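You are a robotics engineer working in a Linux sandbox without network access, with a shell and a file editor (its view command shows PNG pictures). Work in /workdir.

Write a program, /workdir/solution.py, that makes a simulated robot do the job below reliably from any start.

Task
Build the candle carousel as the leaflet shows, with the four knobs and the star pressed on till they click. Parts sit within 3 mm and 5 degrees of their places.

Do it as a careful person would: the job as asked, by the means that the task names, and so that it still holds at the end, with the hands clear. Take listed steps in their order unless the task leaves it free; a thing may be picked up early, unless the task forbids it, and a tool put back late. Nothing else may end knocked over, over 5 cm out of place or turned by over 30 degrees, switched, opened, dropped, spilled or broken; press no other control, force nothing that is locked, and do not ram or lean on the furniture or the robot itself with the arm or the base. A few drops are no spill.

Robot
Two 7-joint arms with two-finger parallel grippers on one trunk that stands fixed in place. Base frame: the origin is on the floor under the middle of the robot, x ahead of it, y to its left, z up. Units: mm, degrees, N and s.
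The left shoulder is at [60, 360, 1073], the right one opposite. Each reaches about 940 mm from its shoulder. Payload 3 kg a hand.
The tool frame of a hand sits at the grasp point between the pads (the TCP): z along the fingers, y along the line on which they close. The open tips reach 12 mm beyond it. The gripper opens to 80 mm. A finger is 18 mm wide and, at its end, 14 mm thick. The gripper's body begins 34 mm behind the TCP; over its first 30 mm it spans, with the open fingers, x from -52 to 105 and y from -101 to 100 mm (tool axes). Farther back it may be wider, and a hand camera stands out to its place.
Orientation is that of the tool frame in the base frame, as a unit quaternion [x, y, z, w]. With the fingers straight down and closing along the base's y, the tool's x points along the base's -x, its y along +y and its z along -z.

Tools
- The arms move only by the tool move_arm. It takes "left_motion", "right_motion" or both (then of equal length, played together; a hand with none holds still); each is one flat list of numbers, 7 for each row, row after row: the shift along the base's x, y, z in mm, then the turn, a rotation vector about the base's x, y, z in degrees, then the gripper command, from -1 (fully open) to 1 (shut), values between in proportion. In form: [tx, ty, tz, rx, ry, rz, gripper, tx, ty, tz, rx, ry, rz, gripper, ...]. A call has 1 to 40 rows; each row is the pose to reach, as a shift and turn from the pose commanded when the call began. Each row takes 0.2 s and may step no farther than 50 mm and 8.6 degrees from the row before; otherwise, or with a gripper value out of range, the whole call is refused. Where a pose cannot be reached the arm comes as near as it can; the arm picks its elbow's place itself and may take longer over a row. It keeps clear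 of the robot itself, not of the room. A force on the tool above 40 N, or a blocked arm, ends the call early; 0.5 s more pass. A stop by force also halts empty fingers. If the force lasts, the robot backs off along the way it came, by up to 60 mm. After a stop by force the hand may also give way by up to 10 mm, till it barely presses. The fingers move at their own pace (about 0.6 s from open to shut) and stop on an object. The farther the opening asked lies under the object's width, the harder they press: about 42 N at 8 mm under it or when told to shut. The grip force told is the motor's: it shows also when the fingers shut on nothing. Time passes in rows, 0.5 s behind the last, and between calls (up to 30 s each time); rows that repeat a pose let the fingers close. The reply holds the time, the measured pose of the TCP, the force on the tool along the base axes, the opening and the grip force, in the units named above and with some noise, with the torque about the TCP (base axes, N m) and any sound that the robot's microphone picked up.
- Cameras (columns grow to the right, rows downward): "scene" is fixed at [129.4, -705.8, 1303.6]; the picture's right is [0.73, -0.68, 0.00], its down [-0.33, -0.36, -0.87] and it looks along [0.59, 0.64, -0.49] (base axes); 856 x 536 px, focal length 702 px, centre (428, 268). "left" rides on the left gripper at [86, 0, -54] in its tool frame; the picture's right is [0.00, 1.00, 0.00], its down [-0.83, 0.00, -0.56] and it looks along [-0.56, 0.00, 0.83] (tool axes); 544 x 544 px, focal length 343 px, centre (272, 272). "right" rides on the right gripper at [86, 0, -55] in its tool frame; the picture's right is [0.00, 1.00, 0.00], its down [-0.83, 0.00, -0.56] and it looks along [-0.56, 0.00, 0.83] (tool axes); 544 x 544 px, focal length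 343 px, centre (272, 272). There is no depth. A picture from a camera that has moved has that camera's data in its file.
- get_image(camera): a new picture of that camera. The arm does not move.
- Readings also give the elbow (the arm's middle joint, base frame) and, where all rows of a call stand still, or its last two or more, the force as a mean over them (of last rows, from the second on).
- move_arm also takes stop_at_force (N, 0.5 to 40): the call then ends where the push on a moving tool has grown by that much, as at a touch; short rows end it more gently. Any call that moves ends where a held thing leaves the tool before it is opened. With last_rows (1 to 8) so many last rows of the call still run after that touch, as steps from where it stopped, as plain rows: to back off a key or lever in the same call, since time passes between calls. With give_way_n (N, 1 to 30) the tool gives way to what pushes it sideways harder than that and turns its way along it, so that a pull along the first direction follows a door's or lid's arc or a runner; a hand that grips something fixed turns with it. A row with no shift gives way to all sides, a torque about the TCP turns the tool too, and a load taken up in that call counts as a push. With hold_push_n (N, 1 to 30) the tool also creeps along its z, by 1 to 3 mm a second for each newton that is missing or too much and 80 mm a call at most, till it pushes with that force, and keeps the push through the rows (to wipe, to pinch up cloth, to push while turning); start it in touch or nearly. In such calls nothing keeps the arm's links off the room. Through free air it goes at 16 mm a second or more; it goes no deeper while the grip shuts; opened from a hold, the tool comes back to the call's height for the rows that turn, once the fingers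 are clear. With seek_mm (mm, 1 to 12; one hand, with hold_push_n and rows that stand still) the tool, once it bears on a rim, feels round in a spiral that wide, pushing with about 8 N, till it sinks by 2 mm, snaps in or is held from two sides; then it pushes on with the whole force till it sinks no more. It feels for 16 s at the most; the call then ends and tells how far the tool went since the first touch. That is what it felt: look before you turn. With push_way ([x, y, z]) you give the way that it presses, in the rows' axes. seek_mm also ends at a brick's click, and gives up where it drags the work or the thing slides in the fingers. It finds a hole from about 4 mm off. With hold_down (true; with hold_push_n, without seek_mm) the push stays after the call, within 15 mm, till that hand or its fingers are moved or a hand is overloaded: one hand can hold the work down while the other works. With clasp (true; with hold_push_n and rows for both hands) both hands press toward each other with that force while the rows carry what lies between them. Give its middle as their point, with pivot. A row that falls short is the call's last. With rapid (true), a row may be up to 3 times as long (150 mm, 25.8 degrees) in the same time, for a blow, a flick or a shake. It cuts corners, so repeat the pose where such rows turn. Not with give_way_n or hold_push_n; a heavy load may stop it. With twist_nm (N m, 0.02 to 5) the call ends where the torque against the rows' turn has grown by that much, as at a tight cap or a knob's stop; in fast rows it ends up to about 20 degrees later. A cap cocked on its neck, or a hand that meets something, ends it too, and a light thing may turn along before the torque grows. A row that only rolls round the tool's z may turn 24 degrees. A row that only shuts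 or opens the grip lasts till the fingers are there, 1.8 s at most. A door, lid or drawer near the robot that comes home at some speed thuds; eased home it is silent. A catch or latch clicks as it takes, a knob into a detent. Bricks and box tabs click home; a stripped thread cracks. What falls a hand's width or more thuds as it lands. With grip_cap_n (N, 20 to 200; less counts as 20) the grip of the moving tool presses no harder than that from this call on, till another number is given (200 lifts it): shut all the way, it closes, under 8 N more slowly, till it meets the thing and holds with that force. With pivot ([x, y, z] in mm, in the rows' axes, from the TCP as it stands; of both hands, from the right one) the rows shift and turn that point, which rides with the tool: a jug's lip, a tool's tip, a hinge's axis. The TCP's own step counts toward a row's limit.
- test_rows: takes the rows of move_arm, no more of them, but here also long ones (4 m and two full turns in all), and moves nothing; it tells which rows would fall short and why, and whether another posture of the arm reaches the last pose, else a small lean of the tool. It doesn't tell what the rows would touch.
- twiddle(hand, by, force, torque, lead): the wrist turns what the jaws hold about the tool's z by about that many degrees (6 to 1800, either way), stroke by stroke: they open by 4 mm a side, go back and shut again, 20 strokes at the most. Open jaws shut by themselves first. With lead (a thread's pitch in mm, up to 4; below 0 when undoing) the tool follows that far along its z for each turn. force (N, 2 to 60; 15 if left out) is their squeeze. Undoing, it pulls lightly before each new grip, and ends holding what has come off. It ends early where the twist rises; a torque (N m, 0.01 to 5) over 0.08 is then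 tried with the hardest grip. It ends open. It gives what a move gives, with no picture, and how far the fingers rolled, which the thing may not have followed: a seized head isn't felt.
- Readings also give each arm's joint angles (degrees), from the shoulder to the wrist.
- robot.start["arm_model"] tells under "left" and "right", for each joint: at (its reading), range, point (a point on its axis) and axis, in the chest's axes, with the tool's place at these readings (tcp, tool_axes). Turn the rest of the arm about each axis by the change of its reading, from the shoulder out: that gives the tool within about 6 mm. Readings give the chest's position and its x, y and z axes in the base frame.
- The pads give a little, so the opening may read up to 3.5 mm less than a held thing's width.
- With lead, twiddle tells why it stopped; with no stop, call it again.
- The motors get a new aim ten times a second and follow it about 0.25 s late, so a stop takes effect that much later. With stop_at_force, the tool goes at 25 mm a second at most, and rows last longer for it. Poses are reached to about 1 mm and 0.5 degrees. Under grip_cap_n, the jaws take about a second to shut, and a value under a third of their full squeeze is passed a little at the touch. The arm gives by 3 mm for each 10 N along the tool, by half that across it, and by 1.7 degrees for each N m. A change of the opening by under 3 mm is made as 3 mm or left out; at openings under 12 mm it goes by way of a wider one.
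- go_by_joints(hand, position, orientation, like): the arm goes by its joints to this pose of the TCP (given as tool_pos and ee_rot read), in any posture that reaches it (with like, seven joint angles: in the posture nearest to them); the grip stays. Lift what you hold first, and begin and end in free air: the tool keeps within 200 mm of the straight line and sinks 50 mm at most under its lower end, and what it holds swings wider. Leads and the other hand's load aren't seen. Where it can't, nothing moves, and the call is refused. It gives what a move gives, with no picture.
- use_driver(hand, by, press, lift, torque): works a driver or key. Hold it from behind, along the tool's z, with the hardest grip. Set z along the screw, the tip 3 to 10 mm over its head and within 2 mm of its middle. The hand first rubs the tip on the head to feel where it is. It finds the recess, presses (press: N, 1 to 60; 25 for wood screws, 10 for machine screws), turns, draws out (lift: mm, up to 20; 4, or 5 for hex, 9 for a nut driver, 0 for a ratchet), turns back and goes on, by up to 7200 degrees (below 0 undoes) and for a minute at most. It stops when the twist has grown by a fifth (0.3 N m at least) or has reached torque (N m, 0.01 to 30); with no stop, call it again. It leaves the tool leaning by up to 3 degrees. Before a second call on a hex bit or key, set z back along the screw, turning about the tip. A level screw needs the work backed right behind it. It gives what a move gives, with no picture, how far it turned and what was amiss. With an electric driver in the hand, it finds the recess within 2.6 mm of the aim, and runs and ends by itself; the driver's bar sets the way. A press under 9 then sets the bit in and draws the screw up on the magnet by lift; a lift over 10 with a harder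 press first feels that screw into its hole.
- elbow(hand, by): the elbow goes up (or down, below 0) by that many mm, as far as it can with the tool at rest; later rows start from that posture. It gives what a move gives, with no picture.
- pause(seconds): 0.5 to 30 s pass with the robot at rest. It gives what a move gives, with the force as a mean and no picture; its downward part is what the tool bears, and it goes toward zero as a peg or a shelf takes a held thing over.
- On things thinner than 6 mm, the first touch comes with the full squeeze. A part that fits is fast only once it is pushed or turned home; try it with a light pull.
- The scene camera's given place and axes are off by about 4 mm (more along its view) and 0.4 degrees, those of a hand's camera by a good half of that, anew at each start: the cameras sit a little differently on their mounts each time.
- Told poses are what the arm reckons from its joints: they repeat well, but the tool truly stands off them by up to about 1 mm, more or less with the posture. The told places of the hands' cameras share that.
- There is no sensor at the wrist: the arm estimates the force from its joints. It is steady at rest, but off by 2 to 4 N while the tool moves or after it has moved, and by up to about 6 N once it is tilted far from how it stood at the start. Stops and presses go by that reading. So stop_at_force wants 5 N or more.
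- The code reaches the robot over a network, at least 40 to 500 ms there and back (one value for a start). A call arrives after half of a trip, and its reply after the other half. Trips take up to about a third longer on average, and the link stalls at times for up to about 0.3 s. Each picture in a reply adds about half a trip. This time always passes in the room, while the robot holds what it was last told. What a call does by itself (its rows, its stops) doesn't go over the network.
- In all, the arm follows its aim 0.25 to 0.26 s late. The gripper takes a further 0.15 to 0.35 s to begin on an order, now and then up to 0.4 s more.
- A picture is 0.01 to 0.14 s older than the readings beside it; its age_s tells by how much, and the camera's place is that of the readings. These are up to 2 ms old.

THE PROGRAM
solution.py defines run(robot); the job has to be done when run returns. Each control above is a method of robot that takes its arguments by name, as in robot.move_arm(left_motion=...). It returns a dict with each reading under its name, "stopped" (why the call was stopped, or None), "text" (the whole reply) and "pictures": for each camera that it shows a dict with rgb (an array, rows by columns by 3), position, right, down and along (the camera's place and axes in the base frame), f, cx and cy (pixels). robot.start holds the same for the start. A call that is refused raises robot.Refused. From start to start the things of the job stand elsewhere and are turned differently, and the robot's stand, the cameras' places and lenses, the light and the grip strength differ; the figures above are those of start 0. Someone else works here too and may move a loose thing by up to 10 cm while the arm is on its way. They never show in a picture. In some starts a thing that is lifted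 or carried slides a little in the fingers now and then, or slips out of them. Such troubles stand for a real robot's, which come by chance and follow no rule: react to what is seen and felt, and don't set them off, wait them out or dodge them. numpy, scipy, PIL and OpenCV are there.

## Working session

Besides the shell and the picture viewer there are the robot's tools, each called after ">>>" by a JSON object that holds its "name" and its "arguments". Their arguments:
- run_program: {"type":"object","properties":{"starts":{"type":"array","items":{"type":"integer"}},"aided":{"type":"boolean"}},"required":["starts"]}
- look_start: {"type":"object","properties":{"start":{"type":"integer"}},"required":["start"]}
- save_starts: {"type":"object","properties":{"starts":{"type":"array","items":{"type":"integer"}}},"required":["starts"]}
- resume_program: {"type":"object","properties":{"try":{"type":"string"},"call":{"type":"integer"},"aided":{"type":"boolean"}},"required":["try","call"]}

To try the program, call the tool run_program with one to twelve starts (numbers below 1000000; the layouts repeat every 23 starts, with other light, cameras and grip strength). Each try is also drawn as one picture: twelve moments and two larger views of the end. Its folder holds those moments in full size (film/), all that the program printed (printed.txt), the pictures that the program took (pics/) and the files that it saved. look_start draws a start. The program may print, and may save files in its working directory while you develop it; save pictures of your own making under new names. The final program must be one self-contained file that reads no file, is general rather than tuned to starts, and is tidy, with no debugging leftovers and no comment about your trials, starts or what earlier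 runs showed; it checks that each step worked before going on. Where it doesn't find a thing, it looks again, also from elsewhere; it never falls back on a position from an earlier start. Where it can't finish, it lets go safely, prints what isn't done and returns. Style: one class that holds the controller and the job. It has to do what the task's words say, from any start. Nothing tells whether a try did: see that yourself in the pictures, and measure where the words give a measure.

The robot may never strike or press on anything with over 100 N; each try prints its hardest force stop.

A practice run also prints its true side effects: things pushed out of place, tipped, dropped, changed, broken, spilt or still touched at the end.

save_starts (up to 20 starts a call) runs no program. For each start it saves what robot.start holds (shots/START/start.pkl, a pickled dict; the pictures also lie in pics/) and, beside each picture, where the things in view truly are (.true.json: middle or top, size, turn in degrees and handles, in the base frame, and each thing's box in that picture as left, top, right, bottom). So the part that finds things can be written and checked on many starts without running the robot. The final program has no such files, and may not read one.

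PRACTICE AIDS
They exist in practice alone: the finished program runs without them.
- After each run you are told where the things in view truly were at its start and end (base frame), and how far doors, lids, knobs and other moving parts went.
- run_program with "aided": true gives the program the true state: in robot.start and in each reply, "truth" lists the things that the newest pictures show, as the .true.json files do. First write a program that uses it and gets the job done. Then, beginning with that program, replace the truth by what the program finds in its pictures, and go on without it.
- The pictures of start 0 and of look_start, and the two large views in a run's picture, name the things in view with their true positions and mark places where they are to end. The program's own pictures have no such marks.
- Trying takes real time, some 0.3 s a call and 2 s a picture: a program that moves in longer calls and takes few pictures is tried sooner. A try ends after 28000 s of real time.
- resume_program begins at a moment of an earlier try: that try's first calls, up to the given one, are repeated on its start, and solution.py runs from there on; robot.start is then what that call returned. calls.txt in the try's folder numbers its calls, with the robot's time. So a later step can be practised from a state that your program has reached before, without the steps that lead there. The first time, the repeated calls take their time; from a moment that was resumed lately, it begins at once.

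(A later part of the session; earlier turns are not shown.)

```bash
cd /workdir && sed -n 1,420p src/g_job.py
```

```text
# ---------------------------------------------------------------- the controller and the job

SEARCH_ORDER = ("turntable", "fan", "brace", "spindle", "pillar", "candle", "tree", "star", "knob")
SURVEYS = ([(570, 460, 0), (720, 460, -15), (720, 260, 0), (570, 260, 0), (570, 60, 10), (720, 60, 0)],
           [(540, 520, -35), (660, 560, -60), (700, 340, -50), (560, 180, 40), (690, 150, 50), (600, -20, 30)])
SEEN, SURE = 0.28, 0.45
REST_JOINTS = [0, -25, 0, 147, 0, 58, 0]


def among(thing, things):
    return any(thing is other for other in things)


class Carousel:
    """Finds the parts and puts them together with both arms."""

    def __init__(self, robot):
        self.robot, self.reading = robot, robot.start
        self.hands = [self.make_hand("left", 1), self.make_hand("right", -1)]
        self.shoulders = [hand.shoulder for hand in self.hands]
        self.things, self.holders, self.doubted, self.tried = [], [], [], []
        self.ground = Record(floor=np.full(MAP_SIZE[::-1], TABLE, np.float32), leaflet=None)
        self.base_in_reach, self.unchecked, self.snapped, self.early_moves, self.misses = False, [], False, 0, 0

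    def make_hand(self, name, side):
        start = self.robot.start
        hand = Record(name=name, side=side, opening=80.0, held=None, mount=None, balance=None,
                      rest=pose((450, 450 * side, 1050)) @ DOWN,
                      shoulder=np.add(start["chest position"], start["arm_model"][name]["point"][0]))
        hand.camera_offset = start["pictures"][name]["position"] - (self.tool(hand) @ CAMERA)[:3, 3]
        return hand

    # ------------------------------------------------------------ what stands where

    def all_of(self, kind):
        return [thing for thing in self.things if thing.kind == kind]

    def base(self):
        if not self.all_of("base"):
            raise RuntimeError("the base cannot be found")
        return self.all_of("base")[0]

    def seated(self, kind):
        return [thing for thing in self.all_of(kind) if thing.seat is not None]

    def placed(self, *without):
        return [(PARTS[thing.kind].shape, thing.pose) for thing in self.things if not among(thing, without)]

    def others_than(self, kind, *without):
        """What a part must not be mistaken for. An empty holder looks much like a knob."""
        return self.placed(*without) + ([] if PARTS[kind].holder else self.holders)

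    def heights(self, *without):
        return height_map(self.ground.floor, self.placed(*without) + self.holders)

    def footing(self):
        """The heights on which a loose part may come to rest."""
        return height_map(self.ground.floor, [(PARTS[thing.kind].shape, thing.pose) for thing in self.assembly()])

    def seat_pose(self, kind, seat):
        return (self.seated("turntable")[0] if kind == "tree" else self.base()).pose @ PARTS[kind].seats[seat]

    def free_seats(self, kind):
        taken = [thing.seat for thing in self.seated(kind)]
        return [seat for seat in range(len(PARTS[kind].seats)) if seat not in taken]

    def carry_along(self, things, change):
        for thing in things:
            thing.pose = change @ thing.pose

    def assembly(self):
        return [thing for thing in self.things if thing.seat is not None]

    def exposed(self):
        """The seated parts that can still fall or be knocked out of their seats."""
        return [] if self.seated("brace") else self.seated("tree") + self.seated("candle") + self.seated("pillar")

    def forget(self, thing):
        self.things = [other for other in self.things if other is not thing]

    def foreseen(self, kind, base_pose):
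        """The job as it will stand when the turn of a kind of part has come."""
        later, earlier = copy(self), list(PARTS)[:list(PARTS).index(kind)]
        later.things = [Record(kind="base", pose=base_pose, seat=0)]
        later.things += [thing for thing in self.things if thing.kind not in earlier]
        for name in earlier[1:]:
            for seat in later.free_seats(name):
                later.things.append(Record(kind=name, pose=later.seat_pose(name, seat), seat=seat))
        return later

    def doubt(self, thing, why, weight=0.1):
        """Gives up a step because of a part, which then has to be found anew. Its place loses trust by weight."""
        thing.distrust = weight
        self.doubted.append(thing)
        raise RuntimeError(f"the {thing.kind} {why}")

    def trust_in(self, found):
        near = [thing for thing in self.doubted if length((found.pose - thing.pose)[:3, 3]) < 25]
        return found.trust - sum(thing.distrust for thing in near)

    # ------------------------------------------------------------ moving

    def tool(self, hand):
        turn = Rotation.from_quat(self.reading[hand.name + "_ee_rot"]).as_matrix()
        return pose(self.reading[hand.name + "_tool_pos"], turn)

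    def width(self, hand):
        return self.reading[hand.name + "_grip_width"]

    def off(self, hand, goal):
        return length(self.tool(hand)[:3, 3] - goal[:3, 3])

    def listen(self, reply):
        self.snapped |= any(sound in reply.get("heard", "") for sound in ("snap", "click"))

    def follow(self, hand, tools, **guard):
        """Plays tool poses as rows. Tells whether it got through them without being stopped."""
        while tools:
            start, rows = self.tool(hand), []
            tools = between(start, tools[0], 45, 7.5) + tools[1:]
            for tool in tools[:40]:
                turn = turn_of(tool[:3, :3] @ start[:3, :3].T)
                if length(turn) > 100:
                    break
                rows += [*(tool[:3, 3] - start[:3, 3]), *turn, 1 - hand.opening / 40]
            self.reading = self.robot.move_arm(**{hand.name + "_motion": [float(value) for value in rows]}, **guard)
            self.listen(self.reading)
            if hand.held and (self.width(hand) < 0.8 or "left the tool" in (self.reading["stopped"] or "")):
                kind, hand.held = hand.held.kind, None
                raise RuntimeError(f"the {kind} slipped out of the hand")
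            if self.reading["stopped"]:
                return False
            tools = tools[len(rows) // 7:]
        return True

    def slide(self, hand, goal, step=20.0, **guard):
        return self.follow(hand, between(self.tool(hand), goal, step, step / 3) + [goal], **guard)

    def feel_to(self, hand, goal, slow_from=12.0, force=7.0):
        """Goes to a pose, slowly at the end, and stops at a touch. Tells whether it touched nothing."""
        way = between(self.tool(hand), goal, 1.25, 1.0)
        quick = max(len(way) - int(slow_from / 1.25), 0)
        return self.follow(hand, way[3:quick:4] + way[quick:] + [goal], stop_at_force=force)

    def rise(self, hand, height, step=12.0):
        self.slide(hand, shifted(self.tool(hand), height * UP), step)

    def set_opening(self, hand, opening):
        hand.opening = opening
        self.follow(hand, [self.tool(hand)] * 3)

    def bulk(self, hand):
        """Points on the hand and on what it holds, in the tool frame, with room for that to slide down."""
        points = hand_points(int(max(hand.opening, self.width(hand))))
        if not hand.held:
            return points
        skin = apply(hand.held.pose, PARTS[hand.held.kind].shape.skin)
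        return np.vstack([points, skin, skin + (0, 0, 16)])

    def elbow_swing(self, hand):
        return abs(self.reading[hand.name + "_joint angles"][2])

    def transit(self, hand, goal):
        """Goes over everything to where the way down to a pose begins. Tells whether the arm got there."""
        way = route(hand.shoulder, self.heights(), self.tool(hand), goal, self.bulk(hand))
        if not self.follow(hand, way + way[-1:]):
            raise RuntimeError(f"the {hand.name} arm was stopped on its way")
        return self.off(hand, way[-1]) < 4 and length(turn_of(inverse(way[-1]) @ self.tool(hand))) < 3

    def park(self, hand):
        """Takes a hand out of the way, in a plain posture: over many moves an arm drifts to its joints' limits."""
        there = self.off(hand, hand.rest) < 20 or self.transit(hand, hand.rest)
        if not there or self.elbow_swing(hand) > 20:
            self.reading = self.robot.go_by_joints(hand=hand.name, position=hand.rest[:3, 3].tolist(),
                                                   orientation=[0, 1, 0, 0], like=REST_JOINTS)

    def travel(self, hand, goal):
        """A transit for which the other hand first makes room. If it falls short, it is made anew from rest."""
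        self.park(self.hands[1] if hand is self.hands[0] else self.hands[0])
        if not self.transit(hand, goal):
            self.park(hand)
            if not self.transit(hand, goal):
                raise RuntimeError(f"the {hand.name} arm did not reach its pose")
        if self.elbow_swing(hand) > 40:
            self.reading = self.robot.elbow(hand=hand.name, by=300)

    # ------------------------------------------------------------ looking

    def picture(self, hand):
        reply = self.robot.get_image(camera=hand.name)
        self.listen(reply)
        return reply["pictures"][hand.name]

    def view_of(self, hand, picture):
        tool = shifted(told_pose(picture), -hand.camera_offset) @ inverse(CAMERA)
        view = make_view(picture, tool @ hand.mount, tool, self.width(hand))
        if hand.balance:
            add_colours(view, hand.balance)
        return view

    def look(self, hand):
        return self.view_of(hand, self.picture(hand))

    def survey(self, stations):
        """Views of the whole table. The first ones also give each camera's mount and colour cast."""
        views = []
        for hand in self.hands:
            hand.opening, pictures = 80.0, []
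            for x, y, azimuth in stations:
                self.travel(hand, pose((x, hand.side * y + 30, 990)) @ hand_turn(hand.side * azimuth, 0))
                pictures.append(self.picture(hand))
            if hand.mount is None:
                hand.mount = camera_mount(pictures)
                hand.balance = colour_balance([self.view_of(hand, picture) for picture in pictures])
            views += [self.view_of(hand, picture) for picture in pictures]
        return views

    def take_stock(self):
        """Checks the parts that are known and finds the others, with a second round of views if some are missing."""
        views, known = [], [thing for thing in self.things if thing.seat is None and not among(thing, self.doubted)]
        for stations in SURVEYS:
            views += self.survey(stations)
            self.ground, self.things = read_table(views, self.ground), self.assembly()
            self.find_base(views)
            self.things += known
            for thing in self.exposed() + known:
                if among(thing, self.doubted) or not self.still_there(thing, views):
                    self.forget(thing)
                    self.unchecked += [thing] * (thing.seat is not None)
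            for thing in self.unchecked:
                if thing.seat in self.free_seats(thing.kind):
                    thing.pose = self.seat_pose(thing.kind, thing.seat)
                    self.check_seat(thing)
            for kind in SEARCH_ORDER:
                self.add_found(kind, views)
            if all(len(self.all_of(kind)) >= len(PARTS[kind].seats) for kind in PARTS):
                break
        if not self.holders:
            self.holders = [(PARTS[thing.kind].holder, pose(thing.pose[:3, 3])) for thing in self.things
                            if PARTS[thing.kind].holder and thing.seat is None and thing.pose[2, 2] > 0.9]

    def still_there(self, thing, views):
        """Whether the views show a part where it was, or hide that place. A single view has to be clearer."""
        middle = apply(thing.pose, PARTS[thing.kind].shape.middle)
        result = measure(thing.kind, thing.pose, best_views(views, middle, 4), beside(self.placed(thing), middle))
        share, seen = (0.22, 60) if len(views) > 1 else (0.16, 120)
        return result.share > share or result.seen < seen

    def review(self, view):
        """Gives up the step if a view shows that a part has left the seat that it was in."""
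        for thing in self.exposed():
            if not (among(thing, self.doubted) or self.still_there(thing, [view])):
                self.doubt(thing, "has left its seat")

    def find_base(self, views):
        """Finds the base, and with it whatever has been put on it."""
        starts = [where for _, where in search("base", (0,), views, (), *SEARCH_BOX, 2)]
        last, load, results = self.base().pose if self.things else np.eye(4), self.placed()[1:], []
        for start in starts + [last] * bool(self.things):
            start = max(start @ turns_about(4), key=lambda turned: turned[:3, 0] @ last[:3, 0])
            others = [(shape, start @ inverse(last) @ where) for shape, where in load]
            results.append(measure("base", start, best_views(views, start[:3, 3], 4), others))
        best = max(results, key=lambda result: result.score, default=None)
        if best and best.share > 0.22:
            self.things = self.things or [Record(kind="base", pose=last, seat=0)]
            self.carry_along(self.things, best.pose @ inverse(last))

    def add_found(self, kind, views):
        """Parts that come in holders are looked for upright first."""
        this = PARTS[kind]
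        for tilts in dict.fromkeys([(0,) if this.holder else this.tilts, this.tilts]):
            lacking = len(this.seats) - len(self.all_of(kind))
            if lacking > 0:
                found = find(kind, tilts, views, self.others_than(kind), self.ground, self.footing(), lacking)
                best = sorted(found, key=self.trust_in, reverse=True)[:lacking]
                self.things += [Record(kind=kind, pose=one.pose, seat=None) for one in best if self.trust_in(one) > 0.6]

    def look_at(self, point):
        """Two close views of a point, by the hand that gets them best."""
        top, views = self.heights(), []
        options = [(outlooks(hand.shoulder, top, point), hand) for hand in self.hands]
        best, hand = min(options, key=lambda option: option[0].cost)
        hand.opening = 80.0
        for tool in sorted(best.tools, key=lambda tool: self.off(hand, tool)):
            self.travel(hand, tool)
            views.append(self.look(hand))
        return views

    def search_carousel(self, kind):
        """Looks all round the carousel for a part that has fallen onto it and may lie askew there."""
        place, views = self.base().pose[:3, 3], []
        for arm, azimuth in ((0, -20), (0, -110), (1, 70), (1, 160)):
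            self.hands[arm].opening = 80.0
            self.travel(self.hands[arm], pose(place + 110 * UP) @ hand_turn(azimuth, 0) @ pose((60, 0, -165)))
            views.append(self.look(self.hands[arm]))
        found = find_fallen(kind, views, self.others_than(kind), self.ground, self.footing(), place)
        self.things += [Record(kind=kind, pose=result.pose, seat=None) for result in found[:1]]

    def inspect(self, thing):
        """Measures a loose part from close by. Where the views leave doubt, they are searched around its place."""
        kind, this, floor = thing.kind, PARTS[thing.kind], self.footing()
        for _ in range(3):
            middle = apply(thing.pose, this.shape.middle)
            views, others = self.look_at(middle), self.others_than(kind, thing)
            result = measure_closely(kind, thing.pose, views, others, floor)
            if result.share < SURE and thing.seat is None:
                box = box_around(middle, 110 if result.share < SEEN else 35, max(middle[2], SEARCH_BOX[1, 2]))
                found = [measure_closely(kind, option.pose, views, others, floor) for option
                         in find(kind, this.tilts, views, others, self.ground, floor, 1, box)[:1] if option.trust > 0.9]
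                result = max([result] + found, key=lambda option: option.share)
            if result.share < SEEN:
                break
            where = rested(kind, result.pose, floor) if this.topples or abs(result.pose[2, 2]) < 0.5 else result.pose
            self.carry_along(self.assembly() if kind == "base" else [thing], where @ inverse(thing.pose))
            if length(apply(where, this.shape.middle) - middle) < 30:
                return
        self.doubt(thing, "is not where it was", 0.35)

    def measure_held(self, hand, view, bumped=False):
        """Corrects where the held part sits between the pads, and tells whether it was seen there. One view shows
        a swing poorly, so only a much better fit counts as one, unless the part has bumped into something.
        From straight above no slide shows on a knob or the star, so none is assumed, lest it be let go high.
        From below they are in shade, so only their edges count there, not their colour."""
        held, this, judged = hand.held, PARTS[hand.held.kind], copy(view)
        across, results = view.tool[:3, 1], []
        steady = (0.8, 0.3, 2.5, 0.3, 1.5) if held.move.style.lying else (0.3, 0.3, 2.5, 0.3, 0.4)
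        upward = unit((view.tool - view.pose)[:3, 3])[2] * this.clicks
        judged.colours = None if upward > 0.5 else view.colours
        for slid, swung in product((0,) if upward < -0.8 else (0, 5, 10, 15, 21), (0, -12, 12, -24, 24)):
            start = shifted(view.tool @ pose(turn=(0, swung, 0)) @ held.pose, -slid * UP)
            axes = np.column_stack([unit(np.cross(across, start[:3, 2])), across, start[:3, 2]])
            slack = (*((1.5, 0.3, 2.5, 0.5, 4) if swung else steady), 3 if this.period else 0.01)
            pads = apply(inverse(start), view.tool[:3, 3])
            result = fit(this.shape, start, [judged], slack, (), (7, 4, 2, 1.0), pads, axes)
            handicap = 0.05 * bool(slid) + (0.08 if bumped else 0.18) * bool(swung)
            results.append((result.score - handicap * result.seen, result))
        result = max(results, key=lambda pair: pair[0])[1]
        if result.share > SEEN:
            held.pose = inverse(view.tool) @ result.pose
            view.blockers.append((this.shape, result.pose))
        return result.share > SEEN

    def gauge_upright(self, hand):
        """Notes where the camera sees a gripped part that still stands upright, so that it can tell a lean later."""
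        view, held = self.look(hand), hand.held
        across = unit(view.tool[:3, 1] * (1, 1, 0))
        result = fit(PARTS[held.kind].shape, set_upright(view.tool @ held.pose), [view], (1, 1, 1, 0.5, 0.01, 0.01),
                     self.placed() + self.holders, axes=np.column_stack([np.cross(across, UP), across, UP]))
        if result.share > SEEN:
            held.pose = inverse(view.tool) @ result.pose

    def overhang(self, hand, seat):
        """By how much a part that is in its seat, and still held, leans over at the height of the pads."""
        view, held = self.look(hand), hand.held
        start, pads = view.tool @ held.pose, inverse(held.pose)[:3, 3]
        result = max((fit(PARTS[held.kind].shape, shifted(start, slid * UP), [view], (0.05, 0.05, 2.5, 3, 3, 0.01),
                          self.placed(), (7, 4, 2, 1.0), pads) for slid in (0, seat[2, 3] - start[2, 3])),
                     key=lambda option: option.score)
        return result.pose[:3, 2] * (1, 1, 0) * (pads[2] - 12) * (result.share > SEEN)

    def follow_base(self, view):
        """Follows the base, and all that is on it, if a view shows it shifted a little."""
        base, shape, others = self.base(), PARTS["base"].shape, self.placed(self.base())
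        rough = max((fit(shape, level(base.pose, yaw), [view], (5, 5, 0.02, 0.01, 0.01, 5), others, (reach, 5, 2.5))
                     for yaw, reach in ((0, 5), (0, 16), (-5, 12), (5, 12))), key=lambda option: option.score)
        result = fit(shape, rough.pose, [view], (3, 3, 3, 0.01, 0.01, 2), others, (6, 3, 1.8, 1.0))
        if result.share > SEEN:
            self.carry_along(self.assembly(), level(result.pose) @ inverse(base.pose))
        return result.share > SEEN or result.seen < 300

    def shift_of(self, group, frame, views):
        """Whether views show a group of seated parts, and how it is shifted and turned about the spindle."""
        spins = group[0].kind in ("turntable", "fan")
        shape = make_shape(*[moved(piece, inverse(frame) @ thing.pose)
                             for thing in group for piece in PARTS[thing.kind].shape.pieces])
        slack, yaws = (0.8, 0.8, 0.5, 0.5, 0.5, 6 if spins else 0.7), range(-27, 28, 9) if spins else (0,)
        result = max((fit(shape, frame @ standing((0, 0, 0), yaw), views, slack, self.placed(*group), pivot=(0, 0, 0))
                      for yaw in yaws), key=lambda option: option.score)
        return result.share > SEEN, result.pose @ inverse(frame) if result.share > SEEN else np.eye(4)

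    def follow_turntable(self, views):
        group = self.seated("turntable") + self.seated("tree")
        self.carry_along(group, self.shift_of(group, group[0].pose, views)[1])

    def measure_seat(self, kind, seat, view):
        """The seat's pose as its host shows it. A flat view does not tell how far off the host is."""
        base_seen, host_seen, shift = self.follow_base(view), False, np.eye(4)
        if kind == "tree":
            self.follow_turntable([view])
        hosts, expected = self.seated(PARTS[kind].host), self.seat_pose(kind, seat)
        if hosts[0].kind not in ("base", "turntable"):
            host_seen, shift = self.shift_of(hosts, hosts[0].pose if len(hosts) == 1 else self.base().pose, [view])
        if not (base_seen or host_seen):
            raise RuntimeError("the base is not where it was")
        seen, sight = shift @ expected, unit(expected[:3, 3] - view.pose[:3, 3])
        return seen if sight[2] < -0.5 else shifted(seen, sight * (sight @ (expected - seen)[:3, 3]))

    def stands_at(self, thing, views):
        """How far above its seat the views show a part, or None if it is not there. Its turn is taken from them."""
        if thing.kind == "tree":
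            self.follow_turntable(views)
        this, others = PARTS[thing.kind], self.placed(thing)
        starts = [(height, 0) for height in np.arange(0, min(this.entry, 21), 4)]
        starts += [(0, yaw) for yaw in range(12, this.period if this.yaws > 4 else 0, 12)]
        results = []
        for height, yaw in starts:
            result = fit(this.shape, thing.pose @ standing(height * UP, yaw), views,
                         (2, 2, 2, 1.5, 1.5, 8 if this.period else 0.01), others, (7, 4, 2, 1.0))
            results.append((result.score - (0.03 * result.seen if height else 0), result))
        result = max(results, key=lambda pair: pair[0])[1]
        error = inverse(thing.pose) @ result.pose
        if result.share < SEEN or length(error[:2, 3]) > 6 or angle(error[:3, 2], UP) > 7:
            return None
        thing.pose = thing.pose @ standing((0, 0, 0), heading(error[:3, 0]))
        return error[2, 3]

    # ------------------------------------------------------------ taking and placing
```

View /workdir/v/fin.png

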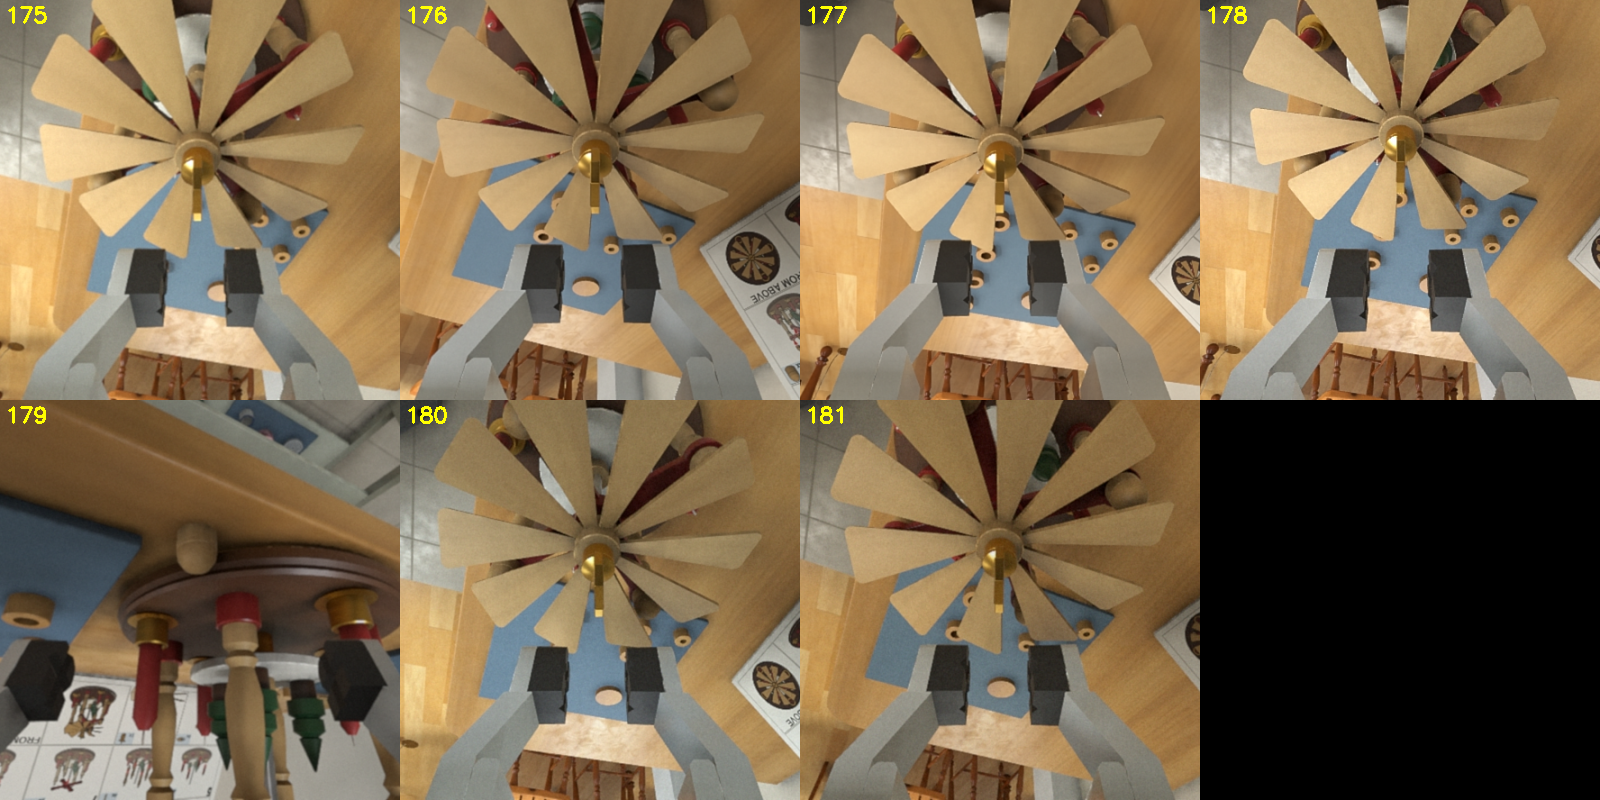

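>>> {"name": "save_starts", "arguments": {"starts": [179]}}

```text
shots/179: start.pkl, pics/000_scene.true.json, pics/000_right.true.json, pics/000_left.true.json
```

```bash
cd /workdir && ls -la --time-style=full-iso solution.py final_063.py && ls runs/065_start181 && grep -rIl -i "until" runs/065_start181 2>/dev/null | head; for s in runs/06[345]_start*; do echo "$s: $(tail -n 2 $s/printed.txt | tr '\n' ' ' | cut -c1-200)"; done
```

```text
-rw-r--r-- 1 agent agent 103692 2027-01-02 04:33:44.503468009 +0000 final_063.py
-rw-r--r-- 1 agent agent 103692 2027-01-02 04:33:44.500385649 +0000 solution.py
calls.txt
film
film.png
pics
printed.txt
solution.py
runs/065_start181/solution.py
runs/063_start161: Hitch: the turntable cannot be got at The carousel is built. 
runs/063_start162: Hitch: the star slipped out of the hand The carousel is built. 
runs/063_start163: The carousel is built. 
runs/063_start164: The carousel is built. 
runs/063_start165: The carousel is built. 
runs/063_start166: Hitch: the star slipped out of the hand The carousel is built. 
runs/063_start167: Hitch: the star is not where it was The carousel is built. 
runs/064_start168: The carousel is built. 
runs/064_start169: Hitch: the star slipped out of the hand The carousel is built. 
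runs/064_start170: Hitch: the fan slipped out of the hand The carousel is built. 
runs/064_start171: The carousel is built. 
runs/064_start172: The carousel is built. 
runs/064_start173: The carousel is built. 
runs/064_start174: The carousel is built. 
runs/065_start175: Hitch: the star slipped out of the hand The carousel is built. 
runs/065_start176: The carousel is built. 
runs/065_start177: The carousel is built. 
runs/065_start178: Hitch: the star slipped out of the hand The carousel is built. 
runs/065_start179: Hitch: the knob lies where there is no way to take it Not done: knob, fan, star 
runs/065_start180: The carousel is built. 
runs/065_start181: Hitch: the turntable cannot be got at The carousel is built. 
```

```bash
cd /workdir && sed -n 420,752p src/g_job.py
```

```text
    def pick(self, thing, move):
        """Takes a part, after a last look from right above it. For a lying part the fingers feel for the floor."""
        hand, shape = self.hands[move.arm], PARTS[thing.kind].shape
        hand.opening, grasp = move.style.opening, move.start @ move.style.grasp
        self.travel(hand, shifted(grasp, 20 * UP))
        centre = apply(inverse(thing.pose), grasp[:3, 3])
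        result = fit(shape, thing.pose, [self.look(hand)], (1, 1, 0.1, 0.3, 0.3, 0.3), self.placed(thing), pivot=centre)
        shift = apply(result.pose, centre) - grasp[:3, 3]
        if result.seen > 80 and (result.share < SEEN * 0.7 or length(shift) > 6):
            self.doubt(thing, "has been moved")
        if result.share > SEEN:
            grasp = shifted(grasp, grasp[:3, 1] * (shift @ grasp[:3, 1]))
        self.misses += 1
        self.feel_to(hand, shifted(grasp, -4 * move.style.lying * UP), force=6)
        if self.short_of(hand, grasp) > move.style.spare:
            self.doubt(thing, "cannot be got at")
        self.set_opening(hand, 0.0)
        if not -2.6 < self.width(hand) - move.style.width < 2.5:
            self.doubt(thing, "did not come between the fingers")
        self.misses = 0
        self.forget(thing)
        where = inverse(shifted(grasp, self.short_of(hand, grasp) * UP)) @ grasp @ inverse(move.style.grasp)
        hand.held = Record(kind=thing.kind, pose=where, move=move)
        if PARTS[thing.kind].rocks and not move.style.lying:
            self.gauge_upright(hand)
        return hand

    def let_go(self, hand):
        """Opens the fingers and tells where that leaves the part."""
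        held, hand.held = hand.held, None
        where = self.tool(hand) @ held.pose
        self.set_opening(hand, held.move.style.opening)
        return where

    def set_down(self, hand, goal):
        kind = hand.held.kind
        self.travel(hand, shifted(goal @ inverse(hand.held.pose), 10 * UP))
        self.measure_held(hand, self.look(hand))
        self.feel_to(hand, shifted(goal @ inverse(hand.held.pose), -1.0 * UP), force=6.0)
        where = self.let_go(hand)
        where = set_upright(where) if angle(where[:3, 2], UP) < 25 else where
        self.things.append(Record(kind=kind, pose=where, seat=None))
        self.rise(hand, 40)

    def tool_for(self, hand, seat_pose, like):
        """The tool pose that puts the held part on a seat, turned about as in the pose like."""
        yaws = PARTS[hand.held.kind].yaws
        yaw = heading((inverse(seat_pose) @ like @ hand.held.pose)[:3, 0])
        return seat_pose @ standing((0, 0, 0), yaw if yaws > 4 else round(yaw / 90) * 90) @ inverse(hand.held.pose)

    def short_of(self, hand, tool):
        return self.tool(hand)[2, 3] - tool[2, 3]

    def push(self, hand, *forces):
        """Pushes straight down with each force in turn, unless the part has snapped in."""
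        for force in forces:
            if not self.snapped:
                bearing = max(self.reading[hand.name + "_force"][2], 0)
                below = shifted(self.tool(hand), -(force + 10) * UP)
                self.feel_to(hand, below, slow_from=50, force=max(force - bearing, 5))

    def enter(self, hand, tool):
        """Lowers the held part onto its seat, feels round for the hole if need be, and pushes it home. A knob or star
        that was taken lying would swing in the fingers, so it is only set on, and is tried nearer and farther."""
        this = PARTS[hand.held.kind]
        caught = 16 if hand.held.kind == "brace" else this.entry - 4.5
        gingerly = this.clicks and hand.held.move.style.lying
        for farther in (0, 2.2, -2.2) if gingerly else (0,):
            aim = shifted(tool, farther * unit(np.cross(tool[:3, 1], UP)))
            self.feel_to(hand, shifted(aim, (this.entry + 7) * UP), slow_from=0)
            self.feel_to(hand, shifted(aim, -4 * UP), slow_from=min(this.entry + 12, 45))
            if self.short_of(hand, aim) > min(caught, 9.5) and not (self.snapped or gingerly):
                self.follow(hand, [self.tool(hand)] * 2, hold_push_n=12, push_way=[0, 0, -1], seek_mm=4)
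            if self.short_of(hand, aim) < caught:
                self.push(hand, *(() if gingerly else this.pushes))
                return True
            self.rise(hand, 18)
        return False

    def insert(self, hand, move):
        """Puts the held part on its seat, with a new look at both before each try. The last tries aim a bit aside."""
        kind, this = hand.held.kind, PARTS[hand.held.kind]
        tool = move.goal @ inverse(hand.held.pose)
        self.travel(hand, shifted(tool, (this.entry + 28) * UP))
        for attempt in range(5):
            self.feel_to(hand, shifted(tool, (this.entry + (16 if attempt else 28)) * UP), slow_from=0)
            view = self.look(hand)
            if not self.measure_held(hand, view, bumped=attempt > 0):
                raise RuntimeError(f"the {kind} has turned in the hand")
            tool = self.tool_for(hand, self.measure_seat(kind, move.seat, view), tool)
            self.review(view)
            if side_room(room_over(self.heights()), spread([tool], hand_points(move.style.opening)))[0] < 0:
                raise RuntimeError(f"the {kind} has slid too far in the hand")
            if self.enter(hand, shifted(tool, 1.5 * (attempt > 1) * toward(120 * attempt))):
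                return
        raise RuntimeError(f"the {kind} does not go on")

    def straighten(self, hand, seat):
        """Moves the hand sideways until the part that it holds in a seat stands upright.
        Each move stays a little short, as the arm creeps on after it."""
        for _ in range(4):
            overhang = self.overhang(hand, seat)
            if length(overhang) < 1:
                return
            self.follow(hand, [shifted(self.tool(hand), -0.8 * overhang)] * 4)

    def seat_part(self, hand, move):
        """Brings the held part home and makes sure that it is."""
        thing = Record(kind=hand.held.kind, pose=move.goal, seat=move.seat, home=False)
        self.unchecked.append(thing)
        self.snapped = False
        self.insert(hand, move)
        seat = self.seat_pose(thing.kind, thing.seat)
        if PARTS[thing.kind].rocks:
            self.straighten(hand, seat)
        thing.pose = seat @ standing((0, 0, 0), heading((inverse(seat) @ self.let_go(hand))[:3, 0]))
        self.rise(hand, 45)
        view, expected, thing.home = self.look(hand), self.base().pose, self.snapped
        self.follow_base(view)
        self.carry_along([thing], self.base().pose @ inverse(expected))
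        if not self.check_seat(thing, [view]):
            raise RuntimeError(f"the {thing.kind} is not in its seat")
        self.review(view)

    def check_seat(self, thing, views=()):
        """Whether a part is in the seat that it was brought to. It is home once it has clicked or, if it has no
        catch, once it is seen to be down. Till then it gets up to two pushes."""
        this = PARTS[thing.kind]
        self.things.append(thing)
        for pushes in range(3):
            height = self.stands_at(thing, views) if views and not pushes else None
            if height is None or height > 2.5:
                height = self.stands_at(thing, self.look_at(apply(thing.pose, this.shape.middle)))
            if height is None:
                self.forget(thing)
                return False
            thing.home = thing.home if this.clicks else height < 2.5
            if this.lying and not thing.home and pushes < 2:
                thing.home = self.press_on_top(thing, height)
            if thing.home:
                break
        self.unchecked = [other for other in self.unchecked if (other.kind, other.seat) != (thing.kind, thing.seat)]
        return True

    def press_on_top(self, thing, height):
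        """Presses a part into its seat with the tips of the shut fingers. Tells whether it clicked."""
        this = PARTS[thing.kind]
        top = apply(thing.pose, (this.shape.skin[:, 2].max() + max(height, 0)) * UP)
        tools = np.array([pose(top) @ hand_turn(azimuth, tilt) @ pose((0, 0, -12))
                          for azimuth, tilt in product(range(0, 360, 15), (0, 10, 20))])
        cost = effort(self.shoulders, room_over(self.heights(thing)), tools, 0)
        arm, best = np.unravel_index(cost.argmin(), cost.shape)
        hand, self.snapped = self.hands[arm], False
        if cost.min() < np.inf:
            hand.opening = 0.0
            self.travel(hand, shifted(tools[best], 15 * UP))
            self.feel_to(hand, shifted(tools[best], -6 * UP), slow_from=20)
            self.push(hand, *this.pushes)
            self.rise(hand, 25)
        return self.snapped

    # ------------------------------------------------------------ the job

    def spots_for(self, thing, top):
        """Free places to set a part down, outside the lane of the base."""
        base, bare = self.base().pose[:3, 3], self.ground.bare & (top == self.ground.floor)
        bare[cells(base - (0, 125, 0))[0]:cells(base + (0, 125, 0))[0]] = False
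        return free_spots(bare, top, PARTS[thing.kind].shape.radius * 0.6, thing.pose[:2, 3], (620, base[1]))

    def plan_for(self, thing, later=None):
        top, goals = self.heights(thing), (later or self).seat_goals(thing.kind)
        return plan(thing.kind, thing.pose, goals, self.spots_for(thing, top), self.shoulders,
                    room_over(top, self.tried), later and room_over(later.heights(thing)))

    def seat_goals(self, kind):
        """Goals in the free seats. Those behind the others, as seen from the arm, are cheaper."""
        shoulder = self.shoulders[0 if kind == "tree" else 1]
        away = {seat: length(self.seat_pose(kind, seat)[:2, 3] - shoulder[:2]) for seat in self.free_seats(kind)}
        return [(self.seat_pose(kind, seat) @ turn, (max(away.values()) - away[seat]) / 20, seat)
                for seat in away for turn in turns_about(PARTS[kind].yaws)]

    def shove(self, thing):
        """Pushes a part that the fingers cannot get round into the open. Tells whether there was a way to."""
        push = plan_shove(thing.kind, thing.pose, self.ground.table, self.shoulders,
                          room_over(self.heights(thing), self.tried))
        if push.cost == np.inf:
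            return False
        hand = self.hands[push.arm]
        hand.opening, self.misses = 0.0, 0
        self.tried.append(push.tool)
        self.travel(hand, shifted(push.tool, 20 * UP))
        if self.feel_to(hand, push.tool, force=6):
            self.feel_to(hand, shifted(push.tool, push.shift), slow_from=50, force=8)
            thing.pose = shifted(thing.pose, 0.8 * (self.tool(hand) - push.tool)[:3, 3] * (1, 1, 0))
        self.rise(hand, 30)
        return True

    def move_on(self, thing, later=None):
        """Brings a part into its seat, or a step nearer to it. Tells whether there was a way to.
        A lying part that the fingers have missed three times is first pushed to lie otherwise."""
        if self.misses > 2 and thing.pose[2, 2] < 0.7 and self.shove(thing):
            return True
        move = self.plan_for(thing, later)
        if move.cost == np.inf:
            return self.shove(thing)
        self.tried.append(move.start @ move.style.grasp)
        hand = self.pick(thing, move)
        self.tried.append(move.goal @ move.style.grasp)
        self.rise(hand, 22, 5.0)
        if move.seat is None:
            self.set_down(hand, move.goal)
        else:
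            self.seat_part(hand, move)
            self.tried = []
        return True

    def advance(self, kind):
        """Goes on with the part of a kind that is the easiest to put in place."""
        if len(self.all_of(kind)) == len(self.seated(kind)):
            self.search_carousel(kind)
        loose = [thing for thing in self.all_of(kind) if thing.seat is None]
        if not loose:
            self.doubted = []
            raise RuntimeError(f"a {kind} cannot be found")
        if len(loose) > 1:
            loose.sort(key=lambda thing: self.plan_for(thing).cost)
        self.inspect(loose[0])
        if not self.move_on(loose[0]):
            self.doubt(loose[0], "lies where there is no way to take it")

    def hemmed_in(self, thing, later):
        """Whether a part, turned a little either way, would later be much harder to get at than it is now."""
        turned = [standing(thing.pose[:3, 3], yaw) @ pose(turn=thing.pose[:3, :3]) for yaw in (-10, 0, 10)]
        now = access(thing.kind, [thing.pose], self.shoulders, room_over(self.heights(thing)))[0]
        return access(thing.kind, turned, self.shoulders, room_over(later.heights(thing))).max() >= max(now + 3, 9)

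    def bring_out(self):
        """Moves a knob or the star now if the grown carousel would be in the way of it. Tells whether it did."""
        for thing in [thing for thing in self.things if PARTS[thing.kind].clicks and self.early_moves < 6]:
            later = self.foreseen(thing.kind, self.base().pose)
            if self.hemmed_in(thing, later):
                self.inspect(thing)
                if self.hemmed_in(thing, later) and self.move_on(thing, later):
                    self.early_moves += 1
                    return True
        return False

    def working_place(self):
        """A place for the base near the table's front edge and clear of the mats."""
        place = self.base().pose[:3, 3]
        rows, columns = np.nonzero(depth_in(self.ground.table & (self.ground.floor == TABLE)) > 107)
        options = np.vstack([place_of(rows, columns), place[:2]])
        cost = abs(options[:, 0] - 640) + abs(options[:, 1] - place[1]) * 2
        return np.r_[options[cost.argmin()], place[2]]

    def clear_lane(self, goal):
        """Sets aside the parts that lie on the base or in its way."""
        lane = np.linspace(self.base().pose[:2, 3], goal[:2], 12)
        for thing in [thing for thing in self.things if PARTS[thing.kind].topples]:
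            points = apply(thing.pose, PARTS[thing.kind].shape.skin)
            gaps = np.linalg.norm(points[:, None, :2] - lane, axis=2).min(0)
            if gaps[0] < 95 or gaps.min() < min(107, gaps[0] - 1):
                self.inspect(thing)
                self.move_on(thing, self.foreseen(thing.kind, pose(goal, self.base().pose[:3, :3])))

    def draw_base_near(self):
        """Slides the base toward the table's front edge, so that both arms reach all round it."""
        base, goal = self.base(), self.working_place()
        self.clear_lane(goal)
        if length(goal - base.pose[:3, 3]) > 15:
            self.inspect(base)
            goals = [(pose(goal, base.pose[:3, :3]) @ turn, 0, 0) for turn in turns_about(4)]
            move = best_moves("base", [base.pose], goals, self.shoulders, room_over(self.heights(base)))[0]
            if move.cost < np.inf:
                hand = self.pick(base, move)
                self.rise(hand, 1.5)
                self.feel_to(hand, shifted(self.tool(hand), (goal - base.pose[:3, 3]) * (1, 1, 0)), force=12)
                self.feel_to(hand, shifted(self.tool(hand), -2 * UP))
                where = self.let_go(hand)
                base.pose = level(where)
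                self.things.insert(0, base)
                self.rise(hand, 30)
        self.inspect(base)
        self.base_in_reach = True

    def free_hands(self):
        """Puts back what a hand still holds, and opens fingers that are shut."""
        for hand in self.hands:
            if hand.held:
                self.set_down(hand, hand.held.move.start)
            elif hand.opening == 0:
                self.set_opening(hand, min(self.width(hand) + 12, 80))
                self.rise(hand, 30)

    def unfinished(self):
        return [kind for kind in PARTS if self.free_seats(kind)]

    def next_step(self, in_doubt):
        if in_doubt:
            self.free_hands()
            self.take_stock()
        if not self.base_in_reach:
            self.draw_base_near()
        for kind in self.unfinished()[:1]:
            if kind != "pillar" or self.seated(kind) or not self.bring_out():
                self.advance(kind)

    def attempt(self, step, *arguments):
        """Runs a step and tells whether it got through."""
        try:
            step(*arguments)
        except (RuntimeError, ValueError, self.robot.Refused) as hitch:
            print("Hitch:", hitch)
            return False
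        return True

    def build(self):
        """Works through the leaflet. After a hitch it takes stock again; it gives up where many tries bring nothing."""
        tries, went_well = np.zeros(1 + sum(len(this.seats) for this in PARTS.values()), int), False
        while self.unfinished() and tries[len(self.assembly())] < 12:
            tries[len(self.assembly())] += 1
            went_well = self.attempt(self.next_step, not went_well)
        self.attempt(self.free_hands)
        for hand in self.hands:
            self.attempt(self.park, hand)
        undone = self.unfinished()
        undone += [f"{thing.kind} (not quite home)" for thing in self.assembly()[1:] if not thing.home]
        print("Not done: " + ", ".join(undone) if undone else "The carousel is built.")


def run(robot):
    Carousel(robot).build()
```

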